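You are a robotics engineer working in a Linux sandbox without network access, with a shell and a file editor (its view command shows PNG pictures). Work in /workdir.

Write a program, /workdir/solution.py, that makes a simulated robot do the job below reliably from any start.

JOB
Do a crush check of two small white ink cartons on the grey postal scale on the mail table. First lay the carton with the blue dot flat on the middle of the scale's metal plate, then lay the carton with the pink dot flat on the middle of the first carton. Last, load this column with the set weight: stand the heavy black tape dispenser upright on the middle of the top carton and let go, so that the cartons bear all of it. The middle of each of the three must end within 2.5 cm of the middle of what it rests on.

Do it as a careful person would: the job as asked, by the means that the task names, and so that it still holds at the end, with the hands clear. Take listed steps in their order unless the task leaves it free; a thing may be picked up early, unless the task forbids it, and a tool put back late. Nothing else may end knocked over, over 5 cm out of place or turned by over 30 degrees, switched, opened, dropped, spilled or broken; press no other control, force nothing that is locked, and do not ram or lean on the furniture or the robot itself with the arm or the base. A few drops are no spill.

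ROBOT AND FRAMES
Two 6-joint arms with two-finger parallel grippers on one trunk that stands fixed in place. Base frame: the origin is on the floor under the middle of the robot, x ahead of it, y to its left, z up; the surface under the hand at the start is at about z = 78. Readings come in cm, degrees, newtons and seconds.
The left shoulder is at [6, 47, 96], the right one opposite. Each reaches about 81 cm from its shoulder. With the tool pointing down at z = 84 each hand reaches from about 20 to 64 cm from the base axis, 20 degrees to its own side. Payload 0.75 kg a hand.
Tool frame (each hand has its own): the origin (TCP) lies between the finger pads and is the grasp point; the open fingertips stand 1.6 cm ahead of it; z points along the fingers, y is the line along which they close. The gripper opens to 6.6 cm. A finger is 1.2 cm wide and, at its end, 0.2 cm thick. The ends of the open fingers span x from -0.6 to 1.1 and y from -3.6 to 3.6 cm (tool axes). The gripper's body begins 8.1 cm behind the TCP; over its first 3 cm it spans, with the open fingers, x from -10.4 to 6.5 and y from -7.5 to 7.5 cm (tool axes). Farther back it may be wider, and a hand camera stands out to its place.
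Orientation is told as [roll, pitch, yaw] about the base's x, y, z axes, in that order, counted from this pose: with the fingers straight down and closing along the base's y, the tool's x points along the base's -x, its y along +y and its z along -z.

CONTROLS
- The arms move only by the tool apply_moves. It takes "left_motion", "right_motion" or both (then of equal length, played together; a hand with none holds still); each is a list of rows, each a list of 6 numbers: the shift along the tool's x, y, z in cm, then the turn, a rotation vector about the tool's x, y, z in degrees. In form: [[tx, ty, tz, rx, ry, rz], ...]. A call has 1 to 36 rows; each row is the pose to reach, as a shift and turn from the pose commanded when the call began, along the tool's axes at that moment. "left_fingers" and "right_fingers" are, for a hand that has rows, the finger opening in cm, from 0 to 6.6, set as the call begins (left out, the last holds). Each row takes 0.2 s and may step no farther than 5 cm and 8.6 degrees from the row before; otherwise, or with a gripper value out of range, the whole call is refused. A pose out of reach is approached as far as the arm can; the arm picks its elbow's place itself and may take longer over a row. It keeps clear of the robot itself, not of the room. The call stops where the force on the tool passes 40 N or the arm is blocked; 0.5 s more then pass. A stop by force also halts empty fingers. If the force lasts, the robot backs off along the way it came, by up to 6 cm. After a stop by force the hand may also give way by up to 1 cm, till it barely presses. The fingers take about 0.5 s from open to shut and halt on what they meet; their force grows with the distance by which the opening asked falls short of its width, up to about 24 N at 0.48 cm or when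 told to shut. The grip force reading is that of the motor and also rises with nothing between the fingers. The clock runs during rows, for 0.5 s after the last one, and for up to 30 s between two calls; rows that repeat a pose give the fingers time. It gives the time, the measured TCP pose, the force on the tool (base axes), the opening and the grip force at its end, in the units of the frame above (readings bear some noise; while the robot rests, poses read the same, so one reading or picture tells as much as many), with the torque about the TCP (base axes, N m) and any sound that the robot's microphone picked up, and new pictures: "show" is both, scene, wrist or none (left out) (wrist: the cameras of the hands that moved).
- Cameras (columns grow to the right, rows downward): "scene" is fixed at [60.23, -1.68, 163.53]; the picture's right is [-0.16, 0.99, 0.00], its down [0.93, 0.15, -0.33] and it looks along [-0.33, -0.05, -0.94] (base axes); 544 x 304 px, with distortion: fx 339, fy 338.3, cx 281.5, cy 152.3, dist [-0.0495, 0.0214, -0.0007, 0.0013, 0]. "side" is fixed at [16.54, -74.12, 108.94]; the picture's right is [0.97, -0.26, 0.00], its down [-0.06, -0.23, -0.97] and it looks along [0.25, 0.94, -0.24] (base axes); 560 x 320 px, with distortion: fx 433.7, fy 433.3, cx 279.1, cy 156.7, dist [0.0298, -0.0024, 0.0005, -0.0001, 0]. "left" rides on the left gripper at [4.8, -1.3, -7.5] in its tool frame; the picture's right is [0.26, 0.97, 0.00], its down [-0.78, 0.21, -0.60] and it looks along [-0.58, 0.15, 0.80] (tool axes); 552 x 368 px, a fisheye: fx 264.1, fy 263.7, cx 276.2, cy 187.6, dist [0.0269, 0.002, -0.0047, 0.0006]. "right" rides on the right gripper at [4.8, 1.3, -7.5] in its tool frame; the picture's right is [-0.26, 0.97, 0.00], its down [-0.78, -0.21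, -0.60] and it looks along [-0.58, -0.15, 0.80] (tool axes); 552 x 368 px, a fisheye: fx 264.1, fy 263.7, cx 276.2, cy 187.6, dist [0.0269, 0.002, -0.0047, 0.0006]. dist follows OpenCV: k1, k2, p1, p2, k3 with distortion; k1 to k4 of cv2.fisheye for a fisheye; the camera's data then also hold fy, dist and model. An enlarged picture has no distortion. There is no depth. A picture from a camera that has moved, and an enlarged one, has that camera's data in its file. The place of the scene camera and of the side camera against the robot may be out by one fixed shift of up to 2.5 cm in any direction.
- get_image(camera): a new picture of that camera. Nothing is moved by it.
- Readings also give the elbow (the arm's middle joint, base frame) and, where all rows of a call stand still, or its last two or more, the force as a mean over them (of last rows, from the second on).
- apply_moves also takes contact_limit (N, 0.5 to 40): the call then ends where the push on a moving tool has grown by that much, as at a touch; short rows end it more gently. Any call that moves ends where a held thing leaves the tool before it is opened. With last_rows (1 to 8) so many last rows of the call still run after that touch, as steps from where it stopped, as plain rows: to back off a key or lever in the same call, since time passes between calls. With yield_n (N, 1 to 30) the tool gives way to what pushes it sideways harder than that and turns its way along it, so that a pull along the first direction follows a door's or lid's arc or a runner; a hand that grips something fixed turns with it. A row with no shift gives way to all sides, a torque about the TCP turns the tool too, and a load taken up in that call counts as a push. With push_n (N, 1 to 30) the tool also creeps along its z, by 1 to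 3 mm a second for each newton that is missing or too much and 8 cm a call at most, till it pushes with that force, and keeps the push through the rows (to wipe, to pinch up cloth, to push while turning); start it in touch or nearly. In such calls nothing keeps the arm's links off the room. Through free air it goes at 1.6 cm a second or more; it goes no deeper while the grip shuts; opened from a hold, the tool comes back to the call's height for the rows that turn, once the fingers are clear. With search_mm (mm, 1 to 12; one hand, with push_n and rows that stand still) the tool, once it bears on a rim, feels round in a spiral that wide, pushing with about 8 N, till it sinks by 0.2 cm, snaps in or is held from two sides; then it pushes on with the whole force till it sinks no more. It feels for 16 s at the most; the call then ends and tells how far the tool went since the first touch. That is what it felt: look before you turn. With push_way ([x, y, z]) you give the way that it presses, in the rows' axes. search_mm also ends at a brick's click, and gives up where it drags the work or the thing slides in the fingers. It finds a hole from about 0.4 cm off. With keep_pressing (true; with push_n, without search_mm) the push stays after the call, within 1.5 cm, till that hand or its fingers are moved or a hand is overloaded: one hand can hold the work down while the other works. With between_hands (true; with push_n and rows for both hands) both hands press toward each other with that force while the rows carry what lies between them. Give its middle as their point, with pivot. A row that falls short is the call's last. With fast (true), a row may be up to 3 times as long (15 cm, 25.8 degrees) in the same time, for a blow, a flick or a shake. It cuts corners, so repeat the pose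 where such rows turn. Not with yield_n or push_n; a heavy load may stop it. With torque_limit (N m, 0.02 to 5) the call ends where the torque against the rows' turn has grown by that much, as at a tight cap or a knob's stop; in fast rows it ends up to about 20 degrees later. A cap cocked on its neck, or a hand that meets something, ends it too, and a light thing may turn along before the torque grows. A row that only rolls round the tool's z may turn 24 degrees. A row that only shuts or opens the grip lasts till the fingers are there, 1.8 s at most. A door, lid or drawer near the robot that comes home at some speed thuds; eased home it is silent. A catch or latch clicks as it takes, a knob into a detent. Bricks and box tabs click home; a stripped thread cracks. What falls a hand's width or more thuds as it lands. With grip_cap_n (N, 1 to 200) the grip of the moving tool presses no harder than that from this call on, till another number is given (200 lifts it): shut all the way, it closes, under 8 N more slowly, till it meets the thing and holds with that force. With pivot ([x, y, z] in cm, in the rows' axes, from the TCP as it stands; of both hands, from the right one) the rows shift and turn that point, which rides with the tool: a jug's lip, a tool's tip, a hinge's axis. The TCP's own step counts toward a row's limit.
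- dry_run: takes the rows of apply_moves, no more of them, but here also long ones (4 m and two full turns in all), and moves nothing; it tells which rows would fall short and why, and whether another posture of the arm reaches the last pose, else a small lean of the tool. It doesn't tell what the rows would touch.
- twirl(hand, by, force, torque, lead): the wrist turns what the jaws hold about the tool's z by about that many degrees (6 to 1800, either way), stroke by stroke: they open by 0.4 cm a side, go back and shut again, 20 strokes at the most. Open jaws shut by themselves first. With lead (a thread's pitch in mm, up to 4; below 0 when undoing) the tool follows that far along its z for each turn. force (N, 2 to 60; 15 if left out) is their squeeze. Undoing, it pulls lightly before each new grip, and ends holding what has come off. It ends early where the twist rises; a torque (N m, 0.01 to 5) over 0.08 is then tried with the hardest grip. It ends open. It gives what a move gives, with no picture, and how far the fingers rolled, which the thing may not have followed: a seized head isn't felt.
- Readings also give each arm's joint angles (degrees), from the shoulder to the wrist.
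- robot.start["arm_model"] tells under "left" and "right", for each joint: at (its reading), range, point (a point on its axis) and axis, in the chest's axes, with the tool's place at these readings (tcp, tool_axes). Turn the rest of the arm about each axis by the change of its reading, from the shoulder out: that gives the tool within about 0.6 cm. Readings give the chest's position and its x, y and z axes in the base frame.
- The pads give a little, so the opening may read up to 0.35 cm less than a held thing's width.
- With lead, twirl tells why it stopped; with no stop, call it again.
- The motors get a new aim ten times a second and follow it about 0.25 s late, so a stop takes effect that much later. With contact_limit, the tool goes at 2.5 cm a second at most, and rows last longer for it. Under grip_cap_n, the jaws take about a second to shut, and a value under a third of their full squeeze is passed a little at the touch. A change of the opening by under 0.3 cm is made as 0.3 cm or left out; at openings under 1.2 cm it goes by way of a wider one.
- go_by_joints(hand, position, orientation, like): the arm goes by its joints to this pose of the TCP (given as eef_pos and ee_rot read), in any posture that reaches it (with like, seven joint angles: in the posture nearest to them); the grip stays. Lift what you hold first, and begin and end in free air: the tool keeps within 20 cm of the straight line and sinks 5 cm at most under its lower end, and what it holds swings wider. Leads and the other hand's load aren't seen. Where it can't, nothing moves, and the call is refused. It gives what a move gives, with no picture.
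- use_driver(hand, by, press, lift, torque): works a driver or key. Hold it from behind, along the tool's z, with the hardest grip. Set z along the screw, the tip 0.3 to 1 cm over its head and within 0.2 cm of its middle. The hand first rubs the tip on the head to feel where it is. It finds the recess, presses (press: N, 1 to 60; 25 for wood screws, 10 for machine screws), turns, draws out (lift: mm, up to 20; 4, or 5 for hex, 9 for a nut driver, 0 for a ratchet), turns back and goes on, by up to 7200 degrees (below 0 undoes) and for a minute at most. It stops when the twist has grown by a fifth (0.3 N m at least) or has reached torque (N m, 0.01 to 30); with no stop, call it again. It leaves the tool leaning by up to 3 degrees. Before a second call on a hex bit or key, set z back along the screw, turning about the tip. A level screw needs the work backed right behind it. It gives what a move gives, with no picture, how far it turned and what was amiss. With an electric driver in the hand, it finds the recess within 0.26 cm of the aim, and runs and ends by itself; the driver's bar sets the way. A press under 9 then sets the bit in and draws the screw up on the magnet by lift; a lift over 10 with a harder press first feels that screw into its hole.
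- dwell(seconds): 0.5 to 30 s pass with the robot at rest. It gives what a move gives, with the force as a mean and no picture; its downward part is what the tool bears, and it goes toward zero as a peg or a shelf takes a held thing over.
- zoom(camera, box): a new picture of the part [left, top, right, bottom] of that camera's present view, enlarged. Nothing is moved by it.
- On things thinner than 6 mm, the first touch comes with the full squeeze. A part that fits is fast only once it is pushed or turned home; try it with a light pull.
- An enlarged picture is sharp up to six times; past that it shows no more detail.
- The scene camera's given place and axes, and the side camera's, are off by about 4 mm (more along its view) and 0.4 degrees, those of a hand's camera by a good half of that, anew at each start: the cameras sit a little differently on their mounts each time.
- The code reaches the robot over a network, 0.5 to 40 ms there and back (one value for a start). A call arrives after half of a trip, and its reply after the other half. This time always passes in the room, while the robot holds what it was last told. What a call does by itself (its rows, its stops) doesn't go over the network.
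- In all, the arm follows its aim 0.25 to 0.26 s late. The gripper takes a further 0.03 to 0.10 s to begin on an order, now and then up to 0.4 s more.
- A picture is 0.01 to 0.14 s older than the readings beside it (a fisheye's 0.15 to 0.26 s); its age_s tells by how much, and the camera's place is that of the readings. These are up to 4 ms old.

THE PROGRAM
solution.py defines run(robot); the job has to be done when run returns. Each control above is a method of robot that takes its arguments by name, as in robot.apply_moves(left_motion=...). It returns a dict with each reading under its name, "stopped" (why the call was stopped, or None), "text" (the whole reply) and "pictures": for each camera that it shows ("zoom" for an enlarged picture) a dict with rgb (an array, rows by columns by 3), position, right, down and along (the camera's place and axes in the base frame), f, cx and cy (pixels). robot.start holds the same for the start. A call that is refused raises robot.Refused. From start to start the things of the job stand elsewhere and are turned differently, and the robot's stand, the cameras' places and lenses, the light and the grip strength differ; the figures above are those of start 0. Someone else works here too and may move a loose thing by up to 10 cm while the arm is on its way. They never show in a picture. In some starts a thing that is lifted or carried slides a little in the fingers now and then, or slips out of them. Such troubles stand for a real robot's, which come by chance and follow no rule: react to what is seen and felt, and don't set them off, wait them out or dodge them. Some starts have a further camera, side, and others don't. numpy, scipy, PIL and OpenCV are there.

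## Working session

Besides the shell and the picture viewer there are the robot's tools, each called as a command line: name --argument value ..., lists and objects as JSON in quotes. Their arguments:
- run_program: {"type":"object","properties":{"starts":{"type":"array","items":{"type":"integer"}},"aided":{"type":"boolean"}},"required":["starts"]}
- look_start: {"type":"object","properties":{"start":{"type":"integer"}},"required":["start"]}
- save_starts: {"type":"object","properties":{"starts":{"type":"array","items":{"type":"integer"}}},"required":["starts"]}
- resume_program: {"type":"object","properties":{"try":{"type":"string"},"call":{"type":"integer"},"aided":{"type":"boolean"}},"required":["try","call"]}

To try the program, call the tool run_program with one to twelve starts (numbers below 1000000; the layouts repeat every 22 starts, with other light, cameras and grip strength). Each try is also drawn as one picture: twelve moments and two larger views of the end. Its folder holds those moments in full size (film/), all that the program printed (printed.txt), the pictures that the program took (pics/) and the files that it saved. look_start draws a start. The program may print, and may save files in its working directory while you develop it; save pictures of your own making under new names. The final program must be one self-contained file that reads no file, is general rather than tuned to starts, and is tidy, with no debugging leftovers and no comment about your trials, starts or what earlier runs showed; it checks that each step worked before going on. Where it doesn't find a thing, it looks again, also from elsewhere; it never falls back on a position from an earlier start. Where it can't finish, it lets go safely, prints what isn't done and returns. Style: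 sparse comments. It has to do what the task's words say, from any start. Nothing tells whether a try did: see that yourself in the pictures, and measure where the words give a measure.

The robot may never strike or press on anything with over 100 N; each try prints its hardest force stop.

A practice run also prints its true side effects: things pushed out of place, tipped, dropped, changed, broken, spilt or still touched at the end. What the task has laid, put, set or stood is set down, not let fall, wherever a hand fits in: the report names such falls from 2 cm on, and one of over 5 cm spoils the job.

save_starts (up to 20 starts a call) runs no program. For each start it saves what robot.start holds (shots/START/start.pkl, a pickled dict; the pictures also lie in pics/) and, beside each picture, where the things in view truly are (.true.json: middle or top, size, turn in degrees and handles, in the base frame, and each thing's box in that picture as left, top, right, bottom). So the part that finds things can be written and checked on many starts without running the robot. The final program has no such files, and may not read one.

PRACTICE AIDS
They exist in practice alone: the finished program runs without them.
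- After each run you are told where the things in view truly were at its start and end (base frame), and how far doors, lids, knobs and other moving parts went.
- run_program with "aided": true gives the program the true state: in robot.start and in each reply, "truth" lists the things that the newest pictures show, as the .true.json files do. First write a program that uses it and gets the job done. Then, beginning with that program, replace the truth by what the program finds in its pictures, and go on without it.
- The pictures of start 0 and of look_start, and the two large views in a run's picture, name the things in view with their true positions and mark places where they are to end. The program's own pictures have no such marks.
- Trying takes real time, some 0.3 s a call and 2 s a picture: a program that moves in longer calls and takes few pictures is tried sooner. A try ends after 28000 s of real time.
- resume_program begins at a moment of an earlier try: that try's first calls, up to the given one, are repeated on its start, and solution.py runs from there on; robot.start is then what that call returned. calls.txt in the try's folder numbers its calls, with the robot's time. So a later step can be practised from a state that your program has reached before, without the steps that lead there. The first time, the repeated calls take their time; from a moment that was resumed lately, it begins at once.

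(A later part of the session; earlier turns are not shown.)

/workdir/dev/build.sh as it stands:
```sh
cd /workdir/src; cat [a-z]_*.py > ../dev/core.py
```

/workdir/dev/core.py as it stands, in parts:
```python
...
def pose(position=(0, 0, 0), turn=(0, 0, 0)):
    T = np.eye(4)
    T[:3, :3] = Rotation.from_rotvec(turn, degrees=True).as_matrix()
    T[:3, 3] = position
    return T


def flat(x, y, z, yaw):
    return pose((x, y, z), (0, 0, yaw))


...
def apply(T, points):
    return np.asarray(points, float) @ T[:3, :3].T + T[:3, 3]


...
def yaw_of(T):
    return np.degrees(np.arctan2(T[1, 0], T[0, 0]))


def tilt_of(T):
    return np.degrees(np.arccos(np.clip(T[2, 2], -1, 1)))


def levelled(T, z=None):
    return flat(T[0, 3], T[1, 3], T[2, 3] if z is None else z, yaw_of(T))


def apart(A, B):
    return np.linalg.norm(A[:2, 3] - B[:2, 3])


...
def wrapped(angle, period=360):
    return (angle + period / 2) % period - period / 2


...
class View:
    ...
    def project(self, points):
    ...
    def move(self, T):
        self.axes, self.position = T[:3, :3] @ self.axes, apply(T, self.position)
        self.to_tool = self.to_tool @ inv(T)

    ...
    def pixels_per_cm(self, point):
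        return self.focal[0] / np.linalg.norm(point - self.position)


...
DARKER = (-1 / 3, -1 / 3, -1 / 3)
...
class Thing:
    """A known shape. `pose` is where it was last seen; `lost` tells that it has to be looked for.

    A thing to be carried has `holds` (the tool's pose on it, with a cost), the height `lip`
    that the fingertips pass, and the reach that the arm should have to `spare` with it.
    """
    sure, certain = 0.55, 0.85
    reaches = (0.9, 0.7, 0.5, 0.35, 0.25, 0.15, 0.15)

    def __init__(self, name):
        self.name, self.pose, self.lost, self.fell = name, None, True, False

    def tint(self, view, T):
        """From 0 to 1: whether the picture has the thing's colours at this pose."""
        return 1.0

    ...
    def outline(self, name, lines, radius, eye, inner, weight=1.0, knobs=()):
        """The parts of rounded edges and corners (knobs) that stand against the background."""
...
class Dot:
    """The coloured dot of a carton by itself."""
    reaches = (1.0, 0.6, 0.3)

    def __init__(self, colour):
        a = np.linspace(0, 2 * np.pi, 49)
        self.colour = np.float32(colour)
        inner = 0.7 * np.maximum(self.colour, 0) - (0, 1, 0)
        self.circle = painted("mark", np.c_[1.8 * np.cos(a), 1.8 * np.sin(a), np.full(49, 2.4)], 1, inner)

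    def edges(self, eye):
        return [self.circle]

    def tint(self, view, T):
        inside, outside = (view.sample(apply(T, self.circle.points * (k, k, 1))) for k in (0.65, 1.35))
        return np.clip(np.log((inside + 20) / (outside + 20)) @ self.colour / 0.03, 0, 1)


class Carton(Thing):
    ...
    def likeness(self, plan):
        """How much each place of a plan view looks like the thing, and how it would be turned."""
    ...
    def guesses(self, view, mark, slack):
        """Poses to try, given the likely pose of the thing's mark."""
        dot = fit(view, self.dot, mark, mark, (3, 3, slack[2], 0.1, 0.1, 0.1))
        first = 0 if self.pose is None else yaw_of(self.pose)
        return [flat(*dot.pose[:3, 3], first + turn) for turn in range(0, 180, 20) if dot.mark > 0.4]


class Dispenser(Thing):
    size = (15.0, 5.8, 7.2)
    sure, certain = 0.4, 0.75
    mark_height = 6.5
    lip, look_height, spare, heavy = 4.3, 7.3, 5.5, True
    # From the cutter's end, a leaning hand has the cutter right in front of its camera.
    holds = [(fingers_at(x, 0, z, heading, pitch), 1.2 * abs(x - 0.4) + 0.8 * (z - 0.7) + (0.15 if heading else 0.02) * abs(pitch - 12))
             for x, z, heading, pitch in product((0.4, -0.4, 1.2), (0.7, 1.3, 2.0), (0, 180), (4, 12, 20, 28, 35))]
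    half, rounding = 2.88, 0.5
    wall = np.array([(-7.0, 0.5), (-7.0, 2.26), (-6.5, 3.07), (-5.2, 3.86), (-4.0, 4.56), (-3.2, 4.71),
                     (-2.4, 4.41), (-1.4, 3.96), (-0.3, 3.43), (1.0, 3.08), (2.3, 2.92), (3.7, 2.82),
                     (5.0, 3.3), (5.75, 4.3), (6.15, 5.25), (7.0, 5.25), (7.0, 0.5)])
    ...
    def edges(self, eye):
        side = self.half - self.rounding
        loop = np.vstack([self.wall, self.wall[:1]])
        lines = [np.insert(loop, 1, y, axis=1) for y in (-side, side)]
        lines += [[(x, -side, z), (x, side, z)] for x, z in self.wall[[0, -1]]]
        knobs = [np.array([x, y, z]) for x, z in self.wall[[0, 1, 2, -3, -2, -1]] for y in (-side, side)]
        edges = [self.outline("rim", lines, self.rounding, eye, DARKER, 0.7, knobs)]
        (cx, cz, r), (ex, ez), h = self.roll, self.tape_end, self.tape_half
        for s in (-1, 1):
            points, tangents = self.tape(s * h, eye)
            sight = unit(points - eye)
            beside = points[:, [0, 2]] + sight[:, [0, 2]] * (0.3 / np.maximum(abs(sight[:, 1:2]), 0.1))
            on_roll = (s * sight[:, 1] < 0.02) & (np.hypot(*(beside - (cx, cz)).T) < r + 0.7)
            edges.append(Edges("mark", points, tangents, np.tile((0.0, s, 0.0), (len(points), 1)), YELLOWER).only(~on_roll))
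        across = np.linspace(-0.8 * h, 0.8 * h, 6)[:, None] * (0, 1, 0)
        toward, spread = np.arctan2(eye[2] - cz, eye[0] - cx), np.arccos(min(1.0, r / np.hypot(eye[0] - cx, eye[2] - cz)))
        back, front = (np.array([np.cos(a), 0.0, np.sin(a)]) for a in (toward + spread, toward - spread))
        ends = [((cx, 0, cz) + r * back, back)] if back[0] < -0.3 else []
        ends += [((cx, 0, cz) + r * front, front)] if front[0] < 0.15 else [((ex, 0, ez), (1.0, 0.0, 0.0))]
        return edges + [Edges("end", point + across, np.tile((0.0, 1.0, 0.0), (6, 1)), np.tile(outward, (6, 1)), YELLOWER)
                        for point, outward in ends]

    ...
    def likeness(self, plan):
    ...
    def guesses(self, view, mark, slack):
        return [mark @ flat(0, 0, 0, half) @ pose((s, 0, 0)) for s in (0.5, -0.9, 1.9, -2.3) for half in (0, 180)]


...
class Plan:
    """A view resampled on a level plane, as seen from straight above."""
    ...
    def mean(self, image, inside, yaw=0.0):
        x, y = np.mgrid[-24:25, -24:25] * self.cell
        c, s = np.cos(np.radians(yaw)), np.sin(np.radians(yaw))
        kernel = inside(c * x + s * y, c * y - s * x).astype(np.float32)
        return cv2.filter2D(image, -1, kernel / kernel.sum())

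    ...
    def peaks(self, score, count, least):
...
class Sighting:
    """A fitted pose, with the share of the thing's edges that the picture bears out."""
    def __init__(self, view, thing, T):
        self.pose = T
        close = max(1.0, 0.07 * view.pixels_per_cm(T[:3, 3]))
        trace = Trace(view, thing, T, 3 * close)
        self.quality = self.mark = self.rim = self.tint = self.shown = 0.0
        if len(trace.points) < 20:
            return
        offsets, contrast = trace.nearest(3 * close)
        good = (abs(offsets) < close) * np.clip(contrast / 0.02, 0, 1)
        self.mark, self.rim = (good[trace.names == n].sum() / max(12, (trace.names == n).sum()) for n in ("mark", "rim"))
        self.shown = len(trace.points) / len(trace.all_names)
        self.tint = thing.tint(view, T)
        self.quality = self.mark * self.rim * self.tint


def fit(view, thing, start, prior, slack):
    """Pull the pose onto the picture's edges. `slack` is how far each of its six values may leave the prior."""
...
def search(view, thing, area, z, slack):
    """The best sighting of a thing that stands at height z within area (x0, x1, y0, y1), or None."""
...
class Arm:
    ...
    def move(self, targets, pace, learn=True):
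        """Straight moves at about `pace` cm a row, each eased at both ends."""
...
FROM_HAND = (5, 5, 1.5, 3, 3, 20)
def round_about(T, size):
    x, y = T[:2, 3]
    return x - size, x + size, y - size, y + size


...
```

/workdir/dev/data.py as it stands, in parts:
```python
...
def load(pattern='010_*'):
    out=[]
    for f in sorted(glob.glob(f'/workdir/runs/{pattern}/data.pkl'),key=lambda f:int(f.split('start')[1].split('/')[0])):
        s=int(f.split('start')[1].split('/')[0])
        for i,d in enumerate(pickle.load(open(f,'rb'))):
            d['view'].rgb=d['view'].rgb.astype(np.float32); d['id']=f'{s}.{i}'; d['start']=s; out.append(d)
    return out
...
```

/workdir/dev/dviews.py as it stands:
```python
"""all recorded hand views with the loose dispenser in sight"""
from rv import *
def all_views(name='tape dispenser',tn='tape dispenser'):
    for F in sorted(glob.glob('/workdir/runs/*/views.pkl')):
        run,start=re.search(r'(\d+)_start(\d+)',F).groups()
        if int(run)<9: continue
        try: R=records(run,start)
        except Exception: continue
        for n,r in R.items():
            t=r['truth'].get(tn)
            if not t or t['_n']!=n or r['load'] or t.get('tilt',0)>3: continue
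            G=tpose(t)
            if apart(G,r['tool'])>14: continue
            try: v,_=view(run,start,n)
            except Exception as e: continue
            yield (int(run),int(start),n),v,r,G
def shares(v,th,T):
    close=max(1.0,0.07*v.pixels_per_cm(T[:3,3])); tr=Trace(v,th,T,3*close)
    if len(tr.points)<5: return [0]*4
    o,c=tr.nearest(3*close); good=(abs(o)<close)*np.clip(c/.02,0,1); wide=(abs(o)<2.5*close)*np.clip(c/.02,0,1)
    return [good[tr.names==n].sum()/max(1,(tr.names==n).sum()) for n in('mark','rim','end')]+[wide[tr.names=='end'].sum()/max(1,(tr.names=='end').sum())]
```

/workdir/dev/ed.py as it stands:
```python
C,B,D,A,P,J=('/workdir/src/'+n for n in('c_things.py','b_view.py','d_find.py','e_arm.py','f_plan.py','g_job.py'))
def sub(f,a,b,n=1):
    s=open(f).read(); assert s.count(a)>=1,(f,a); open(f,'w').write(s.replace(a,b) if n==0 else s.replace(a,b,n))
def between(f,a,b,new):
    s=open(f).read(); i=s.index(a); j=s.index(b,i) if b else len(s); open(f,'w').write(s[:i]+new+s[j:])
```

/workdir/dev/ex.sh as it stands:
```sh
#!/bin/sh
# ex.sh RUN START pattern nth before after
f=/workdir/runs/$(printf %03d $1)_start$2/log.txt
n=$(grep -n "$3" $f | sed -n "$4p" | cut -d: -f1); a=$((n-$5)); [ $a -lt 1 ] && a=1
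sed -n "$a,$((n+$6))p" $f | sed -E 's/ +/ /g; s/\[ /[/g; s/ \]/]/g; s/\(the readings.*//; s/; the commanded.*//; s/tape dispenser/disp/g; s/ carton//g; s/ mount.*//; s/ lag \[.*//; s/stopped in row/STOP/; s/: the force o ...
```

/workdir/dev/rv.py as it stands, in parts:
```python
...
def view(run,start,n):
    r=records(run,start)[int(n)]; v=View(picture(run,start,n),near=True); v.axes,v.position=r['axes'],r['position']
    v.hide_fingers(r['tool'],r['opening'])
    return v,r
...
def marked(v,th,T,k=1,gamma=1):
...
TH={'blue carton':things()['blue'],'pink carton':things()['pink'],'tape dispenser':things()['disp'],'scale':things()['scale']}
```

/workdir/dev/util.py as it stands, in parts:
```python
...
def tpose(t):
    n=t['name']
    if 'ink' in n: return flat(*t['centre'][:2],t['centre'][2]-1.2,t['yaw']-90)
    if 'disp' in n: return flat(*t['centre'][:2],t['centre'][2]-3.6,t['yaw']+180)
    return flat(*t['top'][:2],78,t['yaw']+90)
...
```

```bash
cd /workdir/dev; cat > t1.py <<'E'
from dviews import *
th=TH['tape dispenser']; ims=[]
for key in [(24,8,137),(24,8,144),(23,2,109),(23,0,90),(24,3,107),(24,3,135),(24,0,142),(23,0,120)]:
    v,r=view(*key); G=tpose(r['truth']['tape dispenser'])
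    s=search(v,th,round_about(G,14),G[2,3],FROM_HAND)
    print(key,G[:3,3],f'{yaw_of(G):.0f}',r['truth']['tape dispenser']['_n'],'->',s and (s.pose[:3,3],f'{yaw_of(s.pose):.0f} t{tilt_of(s.pose):.1f} m{s.mark:.2f} r{s.rim:.2f} {s.tint:.1f}'))
    im=marked(v,th,G,2); c=(v.project(G[:3,3]+3*UP)*2).astype(int); x=np.clip(c[0]-170,0,764); y=np.clip(c[1]-220,0,296)
    ims.append(im[y:y+440,x:x+340])
cv2.imwrite('/tmp/a.png',np.vstack([np.hstack(ims[:4]),np.hstack(ims[4:])]))
E
python3 t1.py
```

```text
(24, 8, 137) [33.7 -4.8 78. ] -31 137 -> (array([37.14, -9.61, 77.32]), '-27 t2.4 m0.45 r0.61 1.0')
(24, 8, 144) [33.7 -4.8 78. ] -31 144 -> (array([33.38, -7.31, 78.98]), '-33 t2.5 m0.76 r0.81 1.0')
(23, 2, 109) [ 39.2 -20.2  78. ] 0 109 -> (array([ 39.3 , -21.78,  77.58]), '-4 t0.6 m1.00 r0.91 1.0')
(23, 0, 90) [ 37.5 -32.8  78. ] 1 90 -> (array([ 38.64, -30.91,  77.76]), '-2 t1.1 m1.00 r0.90 1.0')
(24, 3, 107) [39.   0.8 78. ] -1 107 -> (array([40.79,  1.45, 79.17]), '-0 t1.5 m0.78 r0.76 1.0')
(24, 3, 135) [56.7 17.8 87. ] -28 135 -> (array([56.36, 17.82, 86.34]), '-30 t2.4 m0.83 r0.50 1.0')
(24, 0, 142) [51.6 11.8 87. ] -36 142 -> (array([51.41, 12.08, 86.48]), '-37 t2.9 m0.81 r0.54 1.0')
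(23, 0, 120) [33.6 -4.5 78. ] -32 120 -> (array([34.05, -4.5 , 78.23]), '-32 t0.2 m0.50 r0.81 1.0')
```

View /tmp/a.png

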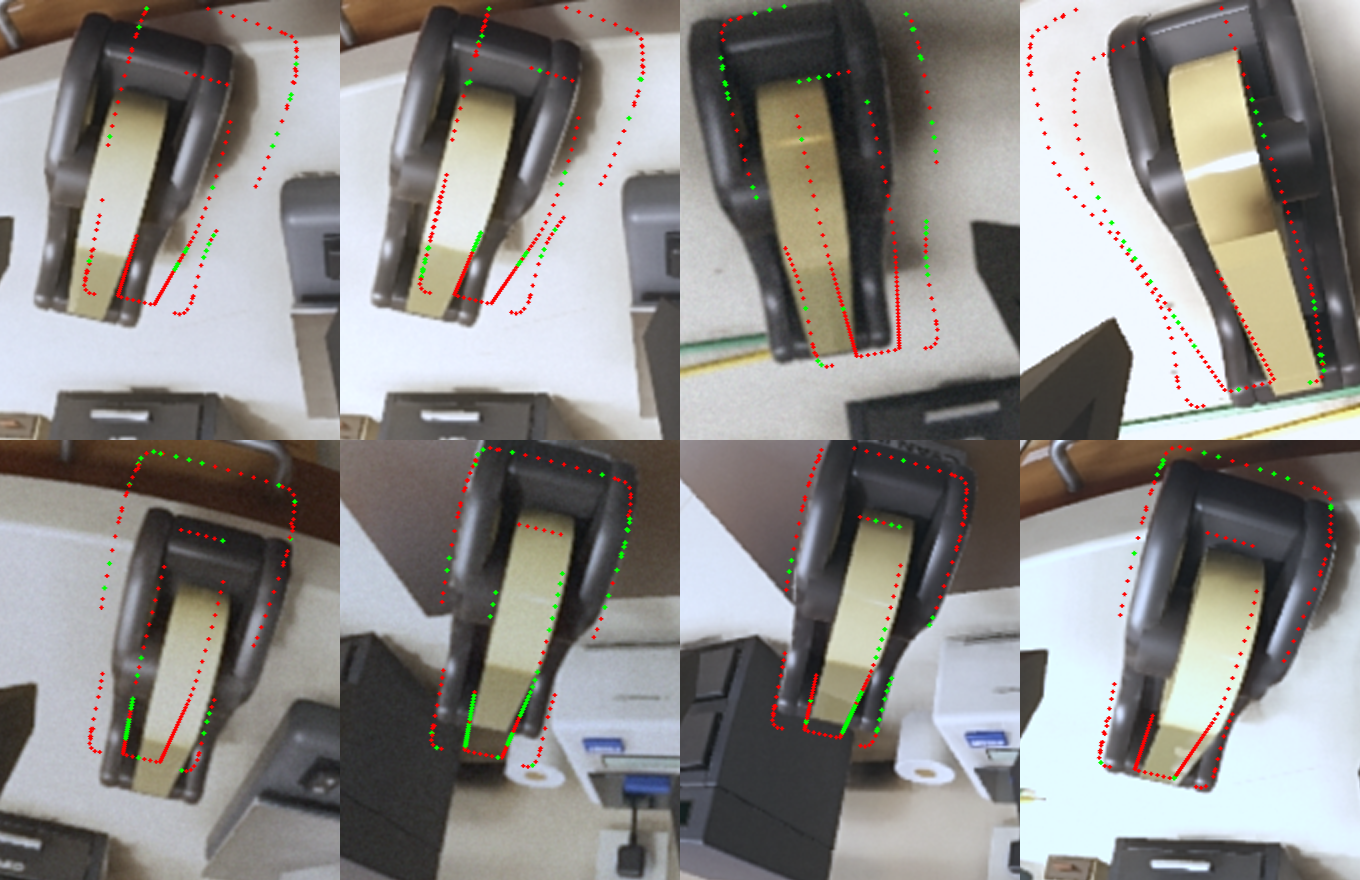

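```bash
cd /workdir/dev; cat > t1.py <<'E'
from dviews import *
th=TH['tape dispenser']; ims=[]
for key in [(23,0,120),(24,0,111),(24,3,107),(23,2,137)]:
    v,r=view(*key); G=tpose(r['truth']['tape dispenser'])
    s=search(v,th,round_about(G,14),G[2,3],FROM_HAND)
    print(key,apply(inv(s.pose),v.position),f't{tilt_of(s.pose):.1f} m{s.mark:.2f} r{s.rim:.2f} {s.tint:.1f}')
    im=marked(v,th,s.pose,4); c=(v.project(s.pose[:3,3]+4*UP)*4).astype(int); x=np.clip(c[0]-170,0,1800); y=np.clip(c[1]-350,0,700)
    ims.append(im[y:y+700,x:x+340])
cv2.imwrite('/tmp/a.png',np.hstack(ims))
E
python3 t1.py; grep -n "error left" ../runs/024_start8/log.txt | cut -c1-120; ./ex.sh 24 8 "#137" 1 4 22
```

```text
(23, 0, 120) [-17.87  -1.77  15.69] t0.2 m0.50 r0.81 1.0
(24, 0, 111) [-19.97  -1.85  17.64] t1.8 m0.70 r0.79 1.0
(24, 3, 107) [-20.17  -1.38  16.32] t1.5 m0.78 r0.76 1.0
(23, 2, 137) [-17.41  -5.27  16.56] t0.8 m0.77 r0.68 1.0
25:    error left [-4.16  5.71  4.5 ] -> (51.3,11.5,77.2 y-0 t0.0) mount [ 0.06 -0.08  0.17] 0.98
78:    error left [-2.35  6.22  6.49] -> (35.5,-7.2,78.1 y-30 t0.0) mount [ 0.06 -0.08  0.17] 0.98
89:    error left [-2.26  6.12  6.3 ] -> (35.2,-7.2,78.2 y-30 t0.0) mount [ 0.06 -0.08  0.17] 0.98
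130:    error left [-4.78  4.8   6.17] -> (51.6,11.7,82.2 y-38 t0.0) mount [ 0.06 -0.08  0.17] 0.98
181:    error left [-2.25  6.32  5.98] -> (35.4,-7.7,78.1 y-30 t0.0) mount [ 0.06 -0.08  0.17] 0.98
191:    error left [-2.46  6.2   5.93] -> (35.2,-7.7,78.0 y-30 t0.0) mount [ 0.06 -0.08  0.17] 0.98
233:    error left [-4.54  4.5   5.98] -> (52.4,12.2,84.6 y-38 t0.0) mount [ 0.06 -0.08  0.17] 0.98
305:    error left [-2.26  4.99  8.75] -> (33.5,-6.3,78.6 y-30 t0.0) mount [ 0.06 -0.08  0.17] 0.98
314:    error left [-2.91  5.47  8.58] -> (32.9,-6.6,78.2 y-30 t0.0) mount [ 0.06 -0.08  0.17] 0.98
360:    error left [-6.34  4.39  7.6 ] -> (53.3,12.6,86.8 y-36 t0.0) mount [ 0.06 -0.08  0.17] 0.98bash: ./ex.sh: Permission denied
```

View /tmp/a.png

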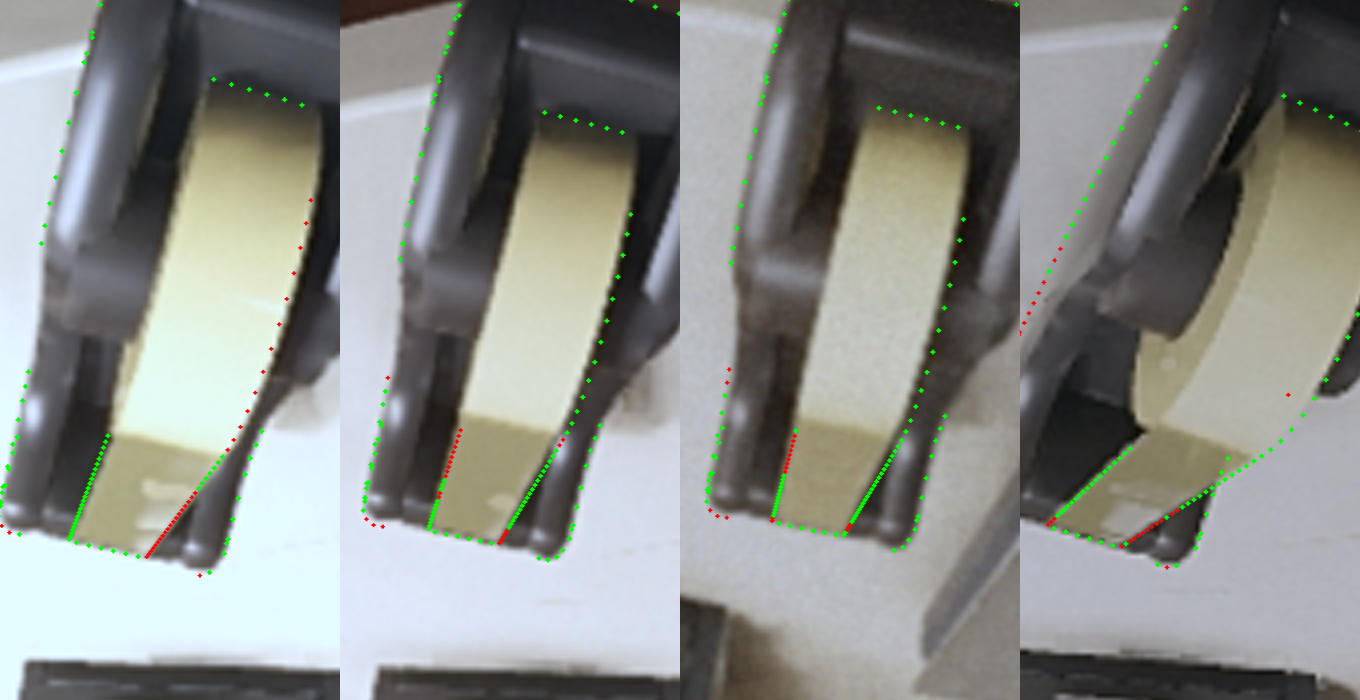

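```bash
cd /workdir/dev; chmod +x ex.sh; grep -n "scale:" ../runs/024_start8/log.txt | cut -c1-110 | sed -E 's/ +/ /g'; ./ex.sh 24 8 "#137" 1 26 26
```

```text
33: fit scale: (51.2,12.2,77.2 y0 t0.0) m0.00 r0.83 s0.13 TRUE(51.0,12.0,78.0 y0 t0)@12
79: fit scale: (51.3,11.6,77.7 y-0 t0.3) m0.86 r0.80 s0.50 TRUE(51.0,12.0,78.0 y0 t0)@35
107: fit scale: (51.2,11.6,78.3 y-0 t0.4) m0.97 r0.90 s0.80 TRUE(51.0,12.0,78.0 y0 t0)@49
108: fit scale: (51.2,11.6,78.3 y-0 t0.4) m0.97 r0.90 s0.80 TRUE(51.0,12.0,78.0 y0 t0)@49
109: fit scale: (51.2,11.6,78.3 y-0 t0.4) m0.97 r0.90 s0.80 TRUE(51.0,12.0,78.0 y0 t0)@49
110: fit scale: (51.2,11.6,78.3 y-0 t0.3) m0.97 r0.90 s0.80 TRUE(51.0,12.0,78.0 y0 t0)@49
111: fit scale: (51.2,11.6,78.3 y-0 t0.4) m0.97 r0.90 s0.80 TRUE(51.0,12.0,78.0 y0 t0)@49
112: fit scale: (51.2,11.6,78.3 y-0 t0.4) m0.97 r0.90 s0.80 TRUE(51.0,12.0,78.0 y0 t0)@49
113: fit scale: (51.2,11.6,78.2 y-0 t0.4) m0.97 r0.93 s0.80 TRUE(51.0,12.0,78.0 y0 t0)@49
131: fit scale: (50.8,11.2,77.7 y-0 t0.3) m0.00 r0.98 s0.31 TRUE(51.0,12.0,78.0 y0 t0)@60
139: fit scale: (50.8,11.2,77.7 y-0 t0.0) m0.00 r0.00 s0.00 TRUE(51.0,12.0,78.0 y0 t0)@63
182: fit scale: (51.2,11.1,77.9 y-0 t0.4) m0.86 r0.57 s0.51 TRUE(51.0,12.0,78.0 y0 t0)@85
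208: fit scale: (51.2,11.6,78.3 y-0 t0.4) m1.00 r0.89 s0.77 TRUE(51.0,12.0,78.0 y0 t0)@97
209: fit scale: (51.2,11.6,78.3 y-0 t0.4) m1.00 r0.89 s0.77 TRUE(51.0,12.0,78.0 y0 t0)@97
210: fit scale: (51.2,11.6,78.3 y-0 t0.4) m1.00 r0.89 s0.77 TRUE(51.0,12.0,78.0 y0 t0)@97
211: fit scale: (51.2,11.6,78.4 y-0 t0.4) m1.00 r0.89 s0.77 TRUE(51.0,12.0,78.0 y0 t0)@97
212: fit scale: (51.2,11.6,78.3 y-0 t0.4) m1.00 r0.89 s0.77 TRUE(51.0,12.0,78.0 y0 t0)@97
213: fit scale: (51.2,11.6,78.3 y-0 t0.4) m1.00 r0.89 s0.77 TRUE(51.0,12.0,78.0 y0 t0)@97
214: fit scale: (51.2,11.6,78.3 y-0 t0.5) m1.00 r0.91 s0.77 TRUE(51.0,12.0,78.0 y0 t0)@97
234: fit scale: (51.1,11.5,77.7 y-0 t0.1) m0.00 r0.98 s0.27 TRUE(51.0,12.0,78.0 y0 t0)@109
242: fit scale: (51.2,12.2,77.2 y-1 t0.1) m0.00 r0.58 s0.12 TRUE(51.0,12.0,78.0 y0 t0)@112
306: fit scale: (51.7,12.2,77.6 y2 t0.5) m0.87 r0.86 s0.71 TRUE(51.0,12.0,78.0 y0 t0)@144
333: fit scale: (51.6,12.0,78.3 y-1 t0.5) m0.92 r0.87 s0.79 TRUE(51.4,12.4,78.0 y-1 t0)@158
334: fit scale: (51.6,12.0,78.3 y-1 t0.5) m0.92 r0.87 s0.79 TRUE(51.4,12.4,78.0 y-1 t0)@158
335: fit scale: (51.6,12.0,78.3 y-1 t0.5) m0.92 r0.87 s0.79 TRUE(51.4,12.4,78.0 y-1 t0)@158
336: fit scale: (51.6,12.0,78.3 y-1 t0.4) m0.92 r0.85 s0.79 TRUE(51.4,12.4,78.0 y-1 t0)@158
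337: fit scale: (51.6,12.0,78.3 y-1 t0.5) m0.92 r0.87 s0.79 TRUE(51.4,12.4,78.0 y-1 t0)@158
338: fit scale: (51.6,12.0,78.3 y-1 t0.5) m0.92 r0.87 s0.79 TRUE(51.4,12.4,78.0 y-1 t0)@158
339: fit scale: (51.5,12.0,78.2 y-1 t0.6) m0.92 r0.89 s0.79 TRUE(51.4,12.4,78.0 y-1 t0)@158
361: fit scale: (51.5,11.7,77.6 y1 t0.5) m0.00 r0.97 s0.19 TRUE(51.4,12.4,78.0 y-1 t0)@172
 #121 221.0s r 5r [42.3 -18.23 80.03] F[-6.8 -4.2 8.6] o5.78 d45 
LIFT
 #122 222.5s r 5r [42.47 -18.1 81.34] F[1. 0.7 -17.3] o5.78 d45 
 #123 get_image 'right'}
 best disp: (42.1,-18.1,79.3 y1 t0.6) m0.97 r0.92 t1.0 s0.82 TRUE(42.1,-17.9,79.3 y-0 t1)@123
 load True moved [0.02 -0. -0.11] [0. 0.34 0.]
SET_DOWN
 #124 223.7s r 3r [42.55 -18.05 81.8] F[-0.3 -0.9 -18.1] o5.78 d45 
 #125 226.7s r 12r [33.96 -5.12 81.75] F[-10.4 -21. -3.7] o5.78 d51 
 #126 get_image 'right'}
 best disp: (33.8,-5.0,79.7 y-30 t0.6) m0.99 r0.92 t1.0 s0.82 TRUE(33.6,-4.8,79.6 y-31 t1)@126
 load True moved [-0.07 0. 0.06] [0. -0.09 0.]
 #127 228.1s r 4r [33.9 -5.1 81.32] F[2.8 4.6 1.5] o5.78 d51 
 #128 229.2s r 3r [33.85 -5.18 80.77] F[-1.2 -0.2 0.] o5.78 d51 
 #129 230.3s r 3r [34.01 -5.14 80.46] F[-2.8 -1.7 1.1] o5.78 d51 
 #130 231.4s r 3r [34.09 -5.18 80.21] F[-2.4 -1.5 2.6] o5.78 d51 
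 #131 232.6s r 3r [34.1 -5.16 80.13] F[4. 6.1 11.] o5.78 d51 
 touch True 0.03 miss [-0.13 0.01 -0.01]
 #132 233.3s r 1r [34.1 -5.16 80.13] F[1.1 2.5 4.8] o5.78 d51 
 fingers 6.6
 #133 235.0s r 5r [34.06 -5.14 80.12] F[-2.8 -4.3 1.4] o6.60 d51 
 #134 238.5s r 15r [33.96 -5.33 86.24] F[0.6 -0.2 -9.2] o6.60 d52 
APPROACH
plan stack disp left x0.4 z0.7 p35 h0 c2.0 from (33.9,-5.0,78.0 y-30 t0.0) to (52.4,12.2,87.0 y-38 t0.0)
 #135 243.4s r 21r [25.28 -44.92 105.17] F[12. 2.5 5.1] o6.60 d35 
 #136 248.8s l 24r [24.82 0.19 92.6] F[0.9 -4.7 6.2] o6.60 d44 
 #137 get_image 'left'}
 search disp z78.0: (37.1,-9.6,77.3 y-27 t2.4) m0.45 r0.61 s1.00 TRUE(33.7,-4.8,78.0 y-31 t0)@137
 search disp z81.6: (40.6,2.1,81.4 y6 t1.6) m0.74 r0.27 s0.74 TRUE(33.7,-4.8,78.0 y-31 t0)@137
 search disp z84.1: None TRUE(33.7,-4.8,78.0 y-31 t0)@137
 search disp z87.0: None TRUE(33.7,-4.8,78.0 y-31 t0)@137
PRINT the disp is not where it was
RECOVER
 #138 254.1s l 11r [24.82 0.21 97.45] F[-1.6 3.2 -10.1] o6.60 d46 
SURVEY
 #139 258.0s l 17r [24.99 45.13 104.87] F[-1. -1.1 -8.8] o6.60 d32 
 #140 zoom 'scene'
 #141 zoom 'scene'
 #142 zoom 'scene'
 search disp z78.0: (33.7,-5.7,78.0 y-30 t0.4) m1.00 r0.74 s1.00 TRUE(33.7,-4.8,78.0 y-31 t0)@142
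 search disp z78.0: (33.7,-5.7,78.2 y-30 t0.3) m0.88 r0.72 s1.00 TRUE(33.7,-4.8,78.0 y-31 t0)@142
 search disp z78.0: (33.7,-5.7,78.2 y-30 t0.2) m0.88 r0.71 s1.00 TRUE(33.7,-4.8,78.0 y-31 t0)@142
APPROACH
plan stack disp left x0.4 z0.7 p35 h0 c2.2 from (33.7,-5.7,78.0 y-30 t0.0) to (52.4,12.2,87.0 y-38 t0.0)
 #143 270.9s l 25r [24.81 -0.84 92.69] F[0.2 -5.1 6.] o6.60 d45 
 #144 get_image 'left'}
 search disp z78.0: (33.4,-7.3,79.0 y-33 t2.5) m0.76 r0.79 s1.00 TRUE(33.7,-4.8,78.0 y-31 t0)@144
 error left [-2.26 4.99 8.75] -> (33.5,-6.3,78.6 y-30 t0.0)
 fit scale: (51.7,12.2,77.6 y2 t0.5) m0.87 r0.86 s0.71 TRUE(51.0,12.0,78.0 y0 t0)@144
plan stack disp left x0.4 z0.7 p35 h0 c2.2 from (33.5,-6.3,78.6 y-30 t0.0) to (52.8,12.9,87.4 y-36 t0.0)
PRINT stack: disp, left hand
TAKE
LINE_UP
```

```bash
cd /workdir/dev; ./ex.sh 24 8 "#145 " 1 0 22 | grep -v "fit scale"; grep -n "PRINT" ../runs/024_start3/log.txt | cut -c1-80
```

```text
 #145 277.3s l 18r [33.44 -6.08 87.83] F[1.2 -5.2 5.9] o6.60 d49 
 #146 zoom 'left'
 best disp: (33.0,-6.4,78.2 y-30 t0.8) m1.00 r0.94 t1.0 s0.85 TRUE(33.7,-4.8,78.0 y-31 t0)@146
 error left [-2.91 5.47 8.58] -> (32.9,-6.6,78.2 y-30 t0.0)
 #147 279.7s l 9r [32.76 -6.37 84.64] F[0.4 -2.6 5.6] o6.60 d49 
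 #148 281.2s l 5r [32.66 -6.4 82.76] F[-0.4 1.1 4.] o6.60 d49 
 #149 282.6s l 4r [32.79 -6.62 81.89] F[1.5 -3.7 4.6] o6.60 d49 
 #150 284.1s l 5r [32.76 -6.41 80.44] F[0.9 -4.9 5.1] o6.60 d49 
 fingers 0
 #151 285.8s l 5r [32.61 -6.5 80.4] F[-0.7 -4.6 6.1] o5.78 d49 
LIFT
 #152 288.4s l 10r [32.69 -3.78 80.32] F[3.2 -23.3 -3.4] o5.78 d46 
 #153 290.5s l 8r [33.54 -3.1 80.57] F[-3.6 -0.3 -17.5] o5.78 d46 
 #154 292.0s l 5r [33.82 -3.24 82.52] F[6.9 -16.5 -15.8] o5.78 d46 
 #155 get_image 'left'}
 best disp: (33.8,-3.1,80.5 y-30 t1.0) m1.00 r0.79 t1.0 s0.61 TRUE(35.0,-1.3,80.2 y-31 t1)@155
 load True moved [0.13 0. -0.35] [0. -0.75 0.]
SET_DOWN
 #156 294.6s l 10r [33.79 -3.14 90.79] F[-1.7 1.8 -16.7] o5.78 d47 
 #157 296.9s l 9r [41.99 1.57 90.81] F[-7.4 8.4 -4.7] o5.78 d47 
CHECK_SUPPORT
 #158 zoom 'scene'
36:PRINT stack: blue carton, left hand
96:PRINT pull: pink carton, left hand
128:PRINT stack: pink carton, left hand
147:PRINT the left arm was stopped
150:PRINT the left arm was stopped
153:PRINT the left arm was stopped
197:PRINT relay: tape dispenser, right hand
240:PRINT stack: tape dispenser, left hand
299:PRINT done
```

```bash
cd /workdir/dev; ./ex.sh 24 3 "stack: pink" 1 1 36 | grep -v "fit scale"; ./ex.sh 24 5 "fell short" 1 8 4; ./ex.sh 24 5 "fell short" 2 4 4
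```

```text
plan stack pink left x0.0 z0.6 p28 h0 c1.0 from (49.6,-0.2,78.1 y1 t0.0) to (56.6,17.7,84.8 y-29 t0.0)
PRINT stack: pink, left hand
TAKE
LINE_UP
 #55 95.8s l 13r [49.23 0.03 83.22] F[-17.4 26. 2.2] o6.57 d59 
 #56 zoom 'left'
 best pink: (49.4,-0.4,78.1 y1 t1.3) m1.00 r0.91 t1.0 s1.00 TRUE(48.7,-0.9,78.0 y0 t0)@56
 error left [-5.43 0.93 4.52] -> (49.5,-0.5,78.1 y1 t0.0)
 #57 97.0s l 3r [49.14 -0.41 82.75] F[-19.7 31. 2.2] o6.57 d59 
 #58 98.5s l 5r [48.9 -0.37 80.59] F[-9.9 14. 4.7] o6.57 d59 
 #59 99.7s l 3r [49.18 -0.68 80.49] F[-17.4 24. 4.3] o6.57 d60 
 fingers 0
 #60 101.4s l 5r [49.32 -0.72 80.52] F[-10.5 12.9 4.1] o5.77 d60 
LIFT
 #61 103.0s l 5r [49.62 -1.1 82.51] F[10.5 -16.3 -6.2] o5.77 d60 
 #62 get_image 'left'}
 best pink: (50.1,-1.1,80.0 y1 t0.7) m1.00 r0.98 t1.0 s0.85 TRUE(49.1,-1.5,80.1 y0 t0)@62
 load True moved [-0.09 0. 0.11] [0. -0.39 0.]
SET_DOWN
 #63 104.2s l 9r [49.55 -1.01 83.81] F[-18.8 27.2 1.2] o5.77 d60 STOP 4 (left hand) F
PRINT the left arm was stopped
RECOVER
 #64 105.5s l 5r [49.57 -0.98 85.45] F[-20.1 29.4 -1.5] o5.77 d60 STOP 4 (left hand) F
PRINT the left arm was stopped
RECOVER
 #65 106.7s l 5r [49.5 -0.8 87.23] F[-19.5 25.6 -0.3] o5.77 d59 STOP 4 (left hand) F
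PRINT the left arm was stopped
RECOVER
 #66 108.3s l 5r [49.13 -0.38 89.65] F[22. -31.5 -2.3] o5.77 d59 
 #67 109.0s l 0r [48.99 -0.19 89.65] F[-19.9 28.9 -2.6] o5.77 d59 
SET_DOWN
 #68 112.0s l 12r [45.03 7.17 89.39] F[14.9 -18.4 -3.1] o5.77 d50 
CHECK_SUPPORT
 #69 zoom 'scene'
 fit scale: (51.3,12.3,78.7 y-0 t0.5) m0.97 r0.89 s0.66 TRUE(51.0,12.0,78.0 y0 t0)@30
 fit scale: (51.1,12.2,77.9 y-0 t0.8) m0.94 r0.92 s0.66 TRUE(51.0,12.0,78.0 y0 t0)@30
 #31 56.5s l 12r [49.77 13.25 86.52] F[-15.3 9.3 1.5] o5.77 d47 
 #32 get_image 'left'}
 best blue: (50.7,12.8,83.2 y-36 t3.0) m0.39 r0.65 t1.0 s0.88 TRUE(50.9,12.3,83.9 y-37 t22)@32
 best blue: (50.7,12.6,83.5 y-37 t23.2) m1.00 r0.98 t1.0 s0.82 TRUE(50.9,12.3,83.9 y-37 t22)@32
 load True moved [0.85 0. 0.67] [0. 22.97 0.]
 #33 60.9s l 23r [49.54 13.41 86.84] F[11. -13. -8.9] o5.77 d41 left hand out of reach, approached as far as the arm can: row 18 (row 18: th
PRINT the left arm fell short
RECOVER
 #34 62.5s l 5r [49.82 13.27 91.78] F[7.2 -5.3 -9.1] o5.77 d41 
 #35 63.2s l 0r [49.65 13.42 91.52] F[-0.9 -0.2 -1.7] o5.77 d41 
SET_DOWN
 fingers 6.6
 #47 80.9s l 5r [49.62 13.26 84.85] F[2.2 -3. -1.5] o6.59 d40 
 #48 83.3s l 9r [49.41 13.33 87.79] F[-3. -2. -8.5] o6.59 d40 
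 #49 84.7s l 11r [49.33 13.34 90.19] F[-2.2 -4.6 -6.7] o6.59 d40 left hand out of reach, approached as far as the arm can: row 3 (row 3: the
PRINT the left arm fell short
RECOVER
 #50 87.4s l 11r [49.59 13.1 96.53] F[5.6 -5.6 -3.8] o6.59 d40 
 #51 88.4s l 0r [49.56 13.12 96.51] F[3.5 -3.6 -0.9] o6.59 d40 
APPROACH
```

```bash
cd /workdir/dev; cp -r ../src src_ctx5; cat > mkset.py <<'E'
from dviews import *
th=TH['tape dispenser']; out=[]; last={}
for key,v,r,G in all_views():
    if v.position[2]-G[2,3]<12.5: continue
    s=Sighting(v,th,G)
    if s.shown<.7: continue
    k=(key[:2],v.fisheye,r['side'],tuple((G[:2,3]/3).round()),round(v.position[2]/4))
    last[k]=last.get(k,0)+1
    if last[k]<=2: out.append(key)
pickle.dump(out,open('dset.pkl','wb')); print(len(out))
E
python3 mkset.py; cat > t_ds.py <<'E'
from dviews import *
import time
th=TH['tape dispenser']; Q=[]; t0=time.time(); bad=0
for key in pickle.load(open('dset.pkl','rb')):
    v,r=view(*key); G=tpose(r['truth']['tape dispenser'])
    if key[:2]==(19,10) and key[2]>180 or key[:2]==(11,4) or key[:2]==(19,4) and key[2]<90: G=G
    s=search(v,th,round_about(G,14),G[2,3],FROM_HAND)
    ok=s and apart(s.pose,G)<3.3 and abs(wrapped(yaw_of(s.pose)-yaw_of(G)))<12
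    if ok: Q.append(s.quality)
    if not ok or s.quality<.5: print(key,'F' if v.fisheye else 'Z','ok' if ok else 'BAD',s and f'd{apart(s.pose,G):.1f} y{wrapped(yaw_of(s.pose)-yaw_of(G)):.0f} t{tilt_of(s.pose):.0f} q{s.quality:.2f} m{s.mark:.2f} r{s.rim:.2f}'); bad+=not ok
print(len(Q),'ok',bad,'bad',np.percentile(Q,(0,10,25,50)),f'{time.time()-t0:.0f}s')
E
python3 t_ds.py
```

```text
92
(19, 10, 80) F BAD d6.5 y4 t5 q0.42 m0.70 r0.75
(23, 0, 120) F ok d0.4 y0 t0 q0.40 m0.50 r0.81
(23, 0, 144) F ok d1.5 y0 t4 q0.45 m0.79 r0.57
(24, 0, 142) F ok d0.3 y-1 t3 q0.43 m0.81 r0.54
(24, 3, 135) F ok d0.3 y-2 t2 q0.41 m0.83 r0.50
(24, 8, 137) F BAD d5.9 y4 t2 q0.27 m0.45 r0.61
90 ok 2 bad [0.4  0.61 0.75 0.84] 65s
```

```bash
cd /workdir/dev; cat > t_ds.py <<'E'
from dviews import *
import time
from multiprocessing import Pool
th=TH['tape dispenser']
def one(a):
    key,seed=a; rng=np.random.default_rng(seed+key[2])
    v,r=view(*key); G=tpose(r['truth']['tape dispenser'])
    if seed: 
        c=r['tool'][:3,3]; D=pose(c+rng.normal(0,.3,3),rng.normal(0,1.5,3))@pose(-c); v.move(D); G2=D@G
    else: G2=G
    t0=time.time()
    s=search(v,th,round_about(pose(rng.normal(0,1,3))@G,14),G[2,3],FROM_HAND)
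    ok=bool(s and apart(s.pose,G2)<3.3 and abs(wrapped(yaw_of(s.pose)-yaw_of(G2)))<12)
    return key,seed,ok,s.quality if s else 0,s and f"{'F' if v.fisheye else 'Z'} d{apart(s.pose,G2):.1f} y{wrapped(yaw_of(s.pose)-yaw_of(G2)):.0f} t{tilt_of(s.pose):.0f} q{s.quality:.2f} m{s.mark:.2f} r{s.rim:.2f}",time.time()-t0
keys=pickle.load(open('dset.pkl','rb'))
keys=[k for k in keys if k!=(19,10,80)]
hard=[k for k in keys if k[0]>=23]
with Pool(2) as p: R=p.map(one,[(k,0) for k in keys]+[(k,s) for k in hard for s in (1,2,3)],4)
for key,seed,ok,q,txt,t in R:
    if not ok: print(key,seed,'BAD',txt)
Q=[r[3] for r in R if r[2]]
print(len(Q),'ok',len(R)-len(Q),'bad',np.percentile(Q,(0,3,10,25,50)),f'{np.mean([r[5] for r in R]):.2f}s each')
E
export OMP_NUM_THREADS=1 OPENBLAS_NUM_THREADS=1; python3 t_ds.py
```

```text
(24, 5, 128) 0 BAD F d3.2 y176 t3 q0.46 m0.70 r0.66
(24, 8, 137) 0 BAD F d5.9 y4 t2 q0.27 m0.44 r0.61
(24, 3, 107) 1 BAD F d4.7 y-2 t3 q0.47 m0.73 r0.65
(24, 3, 107) 3 BAD F d9.2 y-176 t4 q0.43 m0.77 r0.56
(24, 8, 137) 1 BAD F d5.4 y2 t3 q0.28 m0.53 r0.53
(24, 8, 137) 3 BAD F d4.8 y2 t4 q0.27 m0.45 r0.61
(24, 8, 144) 2 BAD F d21.3 y119 t2 q0.54 m0.81 r0.67
192 ok 7 bad [0.39 0.43 0.52 0.67 0.81] 0.77s each
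```

```bash
cd /workdir/dev; cat > e1.py <<'E'
from ed import *
sub(C,'''class Dispenser(Thing):
''','''class Tape:
    """The yellow tape of the dispenser by itself."""
    reaches = (2.5, 1.8, 1.2, 0.8, 0.5)

    def __init__(self, dispenser):
        self.edges, self.tint = dispenser.tape_edges, dispenser.tint


class Dispenser(Thing):
''')
sub(C,'''        edges = [self.outline("rim", lines, self.rounding, eye, DARKER, 0.7, knobs)]
        (cx, cz, r), (ex, ez), h = self.roll, self.tape_end, self.tape_half
''','''        return [self.outline("rim", lines, self.rounding, eye, DARKER, 0.7, knobs)] + self.tape_edges(eye)

    def tape_edges(self, eye):
        (cx, cz, r), (ex, ez), h = self.roll, self.tape_end, self.tape_half
        edges = []
''')
sub(C,'''        return [mark @ flat(0, 0, 0, half) @ pose((s, 0, 0)) for s in (0.5, -0.9, 1.9, -2.3) for half in (0, 180)]
''','''        for s, half in product((0, 2.5, -2.5), (0, 180)):
            T = mark @ flat(0, 0, 0, half) @ pose((s, 0, 0))
            yield fit(view, Tape(self), T, T, (5, 5, 0.1, 0.1, 0.1, 20)).pose
''')
sub(D,'''        self.quality = self.mark * self.rim * self.tint
''','''        ends = ((abs(offsets) < 2.5 * close) * np.clip(contrast / 0.02, 0, 1))[trace.names == "end"]
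        self.quality = self.mark * self.rim * self.tint * (min(1.0, 0.4 + 0.75 * ends.mean()) if len(ends) else 1.0)
''')
E
python3 e1.py; sh build.sh; export OMP_NUM_THREADS=1 OPENBLAS_NUM_THREADS=1; python3 t_ds.py
```

```text
199 ok 0 bad [0.37 0.42 0.53 0.63 0.8 ] 0.77s each
```

```bash
cd /workdir/dev; cat > e1.py <<'E'
from ed import *
sub(D,'close = max(1.0, 0.07 * view.pixels_per_cm(T[:3, 3]))','close = max(1.0, thing.tolerance * view.pixels_per_cm(T[:3, 3]))')
sub(C,'''    sure, certain = 0.55, 0.85
''','''    sure, certain, tolerance = 0.55, 0.85, 0.07
''')
sub(C,'''    sure, certain = 0.4, 0.75
''','''    sure, certain, tolerance = 0.4, 0.75, 0.07
''')
sub(C,'''    reaches = (1.0, 0.6, 0.3)
''','''    reaches, tolerance = (1.0, 0.6, 0.3), 0.07
''')
sub(C,'''    reaches = (2.5, 1.8, 1.2, 0.8, 0.5)
''','''    reaches, tolerance = (2.5, 1.8, 1.2, 0.8, 0.5), 0.1
''')
E
python3 e1.py; sh build.sh; cat > t1.py <<'E'
from dviews import *
from multiprocessing import Pool
th=TH['tape dispenser']
def one(key):
    v,r=view(*key); G=tpose(r['truth']['tape dispenser'])
    plan=Plan(v,G[2,3]+th.mark_height,round_about(G,14)); score,yaws=th.likeness(plan)
    S=[fit(v,th,g,levelled(g,G[2,3]),FROM_HAND) for i,j in plan.peaks(score,3,max(0.012,0.3*(score*plan.seen).max())) for g in th.guesses(v,flat(plan.xs[i],plan.ys[j],G[2,3],yaws[i,j]),FROM_HAND)]
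    S=[s for s in S if s.shown>.45]
    out=[]
    for tol in (.07,.1,.13,.17):
        th.tolerance=tol; q=[[0],[0]]
        for s in S: q[int(apart(s.pose,G)<3.3 and abs(wrapped(yaw_of(s.pose)-yaw_of(G)))<12)].append(Sighting(v,th,s.pose).quality)
        out.append((max(q[1]),max(q[0])))
    return out
keys=[k for k in pickle.load(open('dset.pkl','rb')) if k!=(19,10,80)]
with Pool(2) as p: R=np.array(p.map(one,keys))
for k in range(4): print('true',np.percentile(R[:,k,0],(0,3,10,25,50)),'wrong',np.percentile(R[:,k,1],(50,90,97,100)),'margin',np.percentile(R[:,k,0]-R[:,k,1],(0,3,10,50)))
E
export OMP_NUM_THREADS=1 OPENBLAS_NUM_THREADS=1; python3 t1.py
```

```text
true [0.36 0.44 0.59 0.74 0.83] wrong [0.3  0.38 0.43 0.47] margin [0.11 0.21 0.27 0.53]
true [0.36 0.44 0.62 0.79 0.86] wrong [0.35 0.45 0.5  0.56] margin [0.1  0.21 0.29 0.52]
true [0.47 0.55 0.69 0.82 0.91] wrong [0.41 0.52 0.54 0.63] margin [0.16 0.23 0.31 0.49]
true [0.56 0.66 0.8  0.87 0.94] wrong [0.45 0.57 0.6  0.65] margin [0.14 0.22 0.32 0.49]
```

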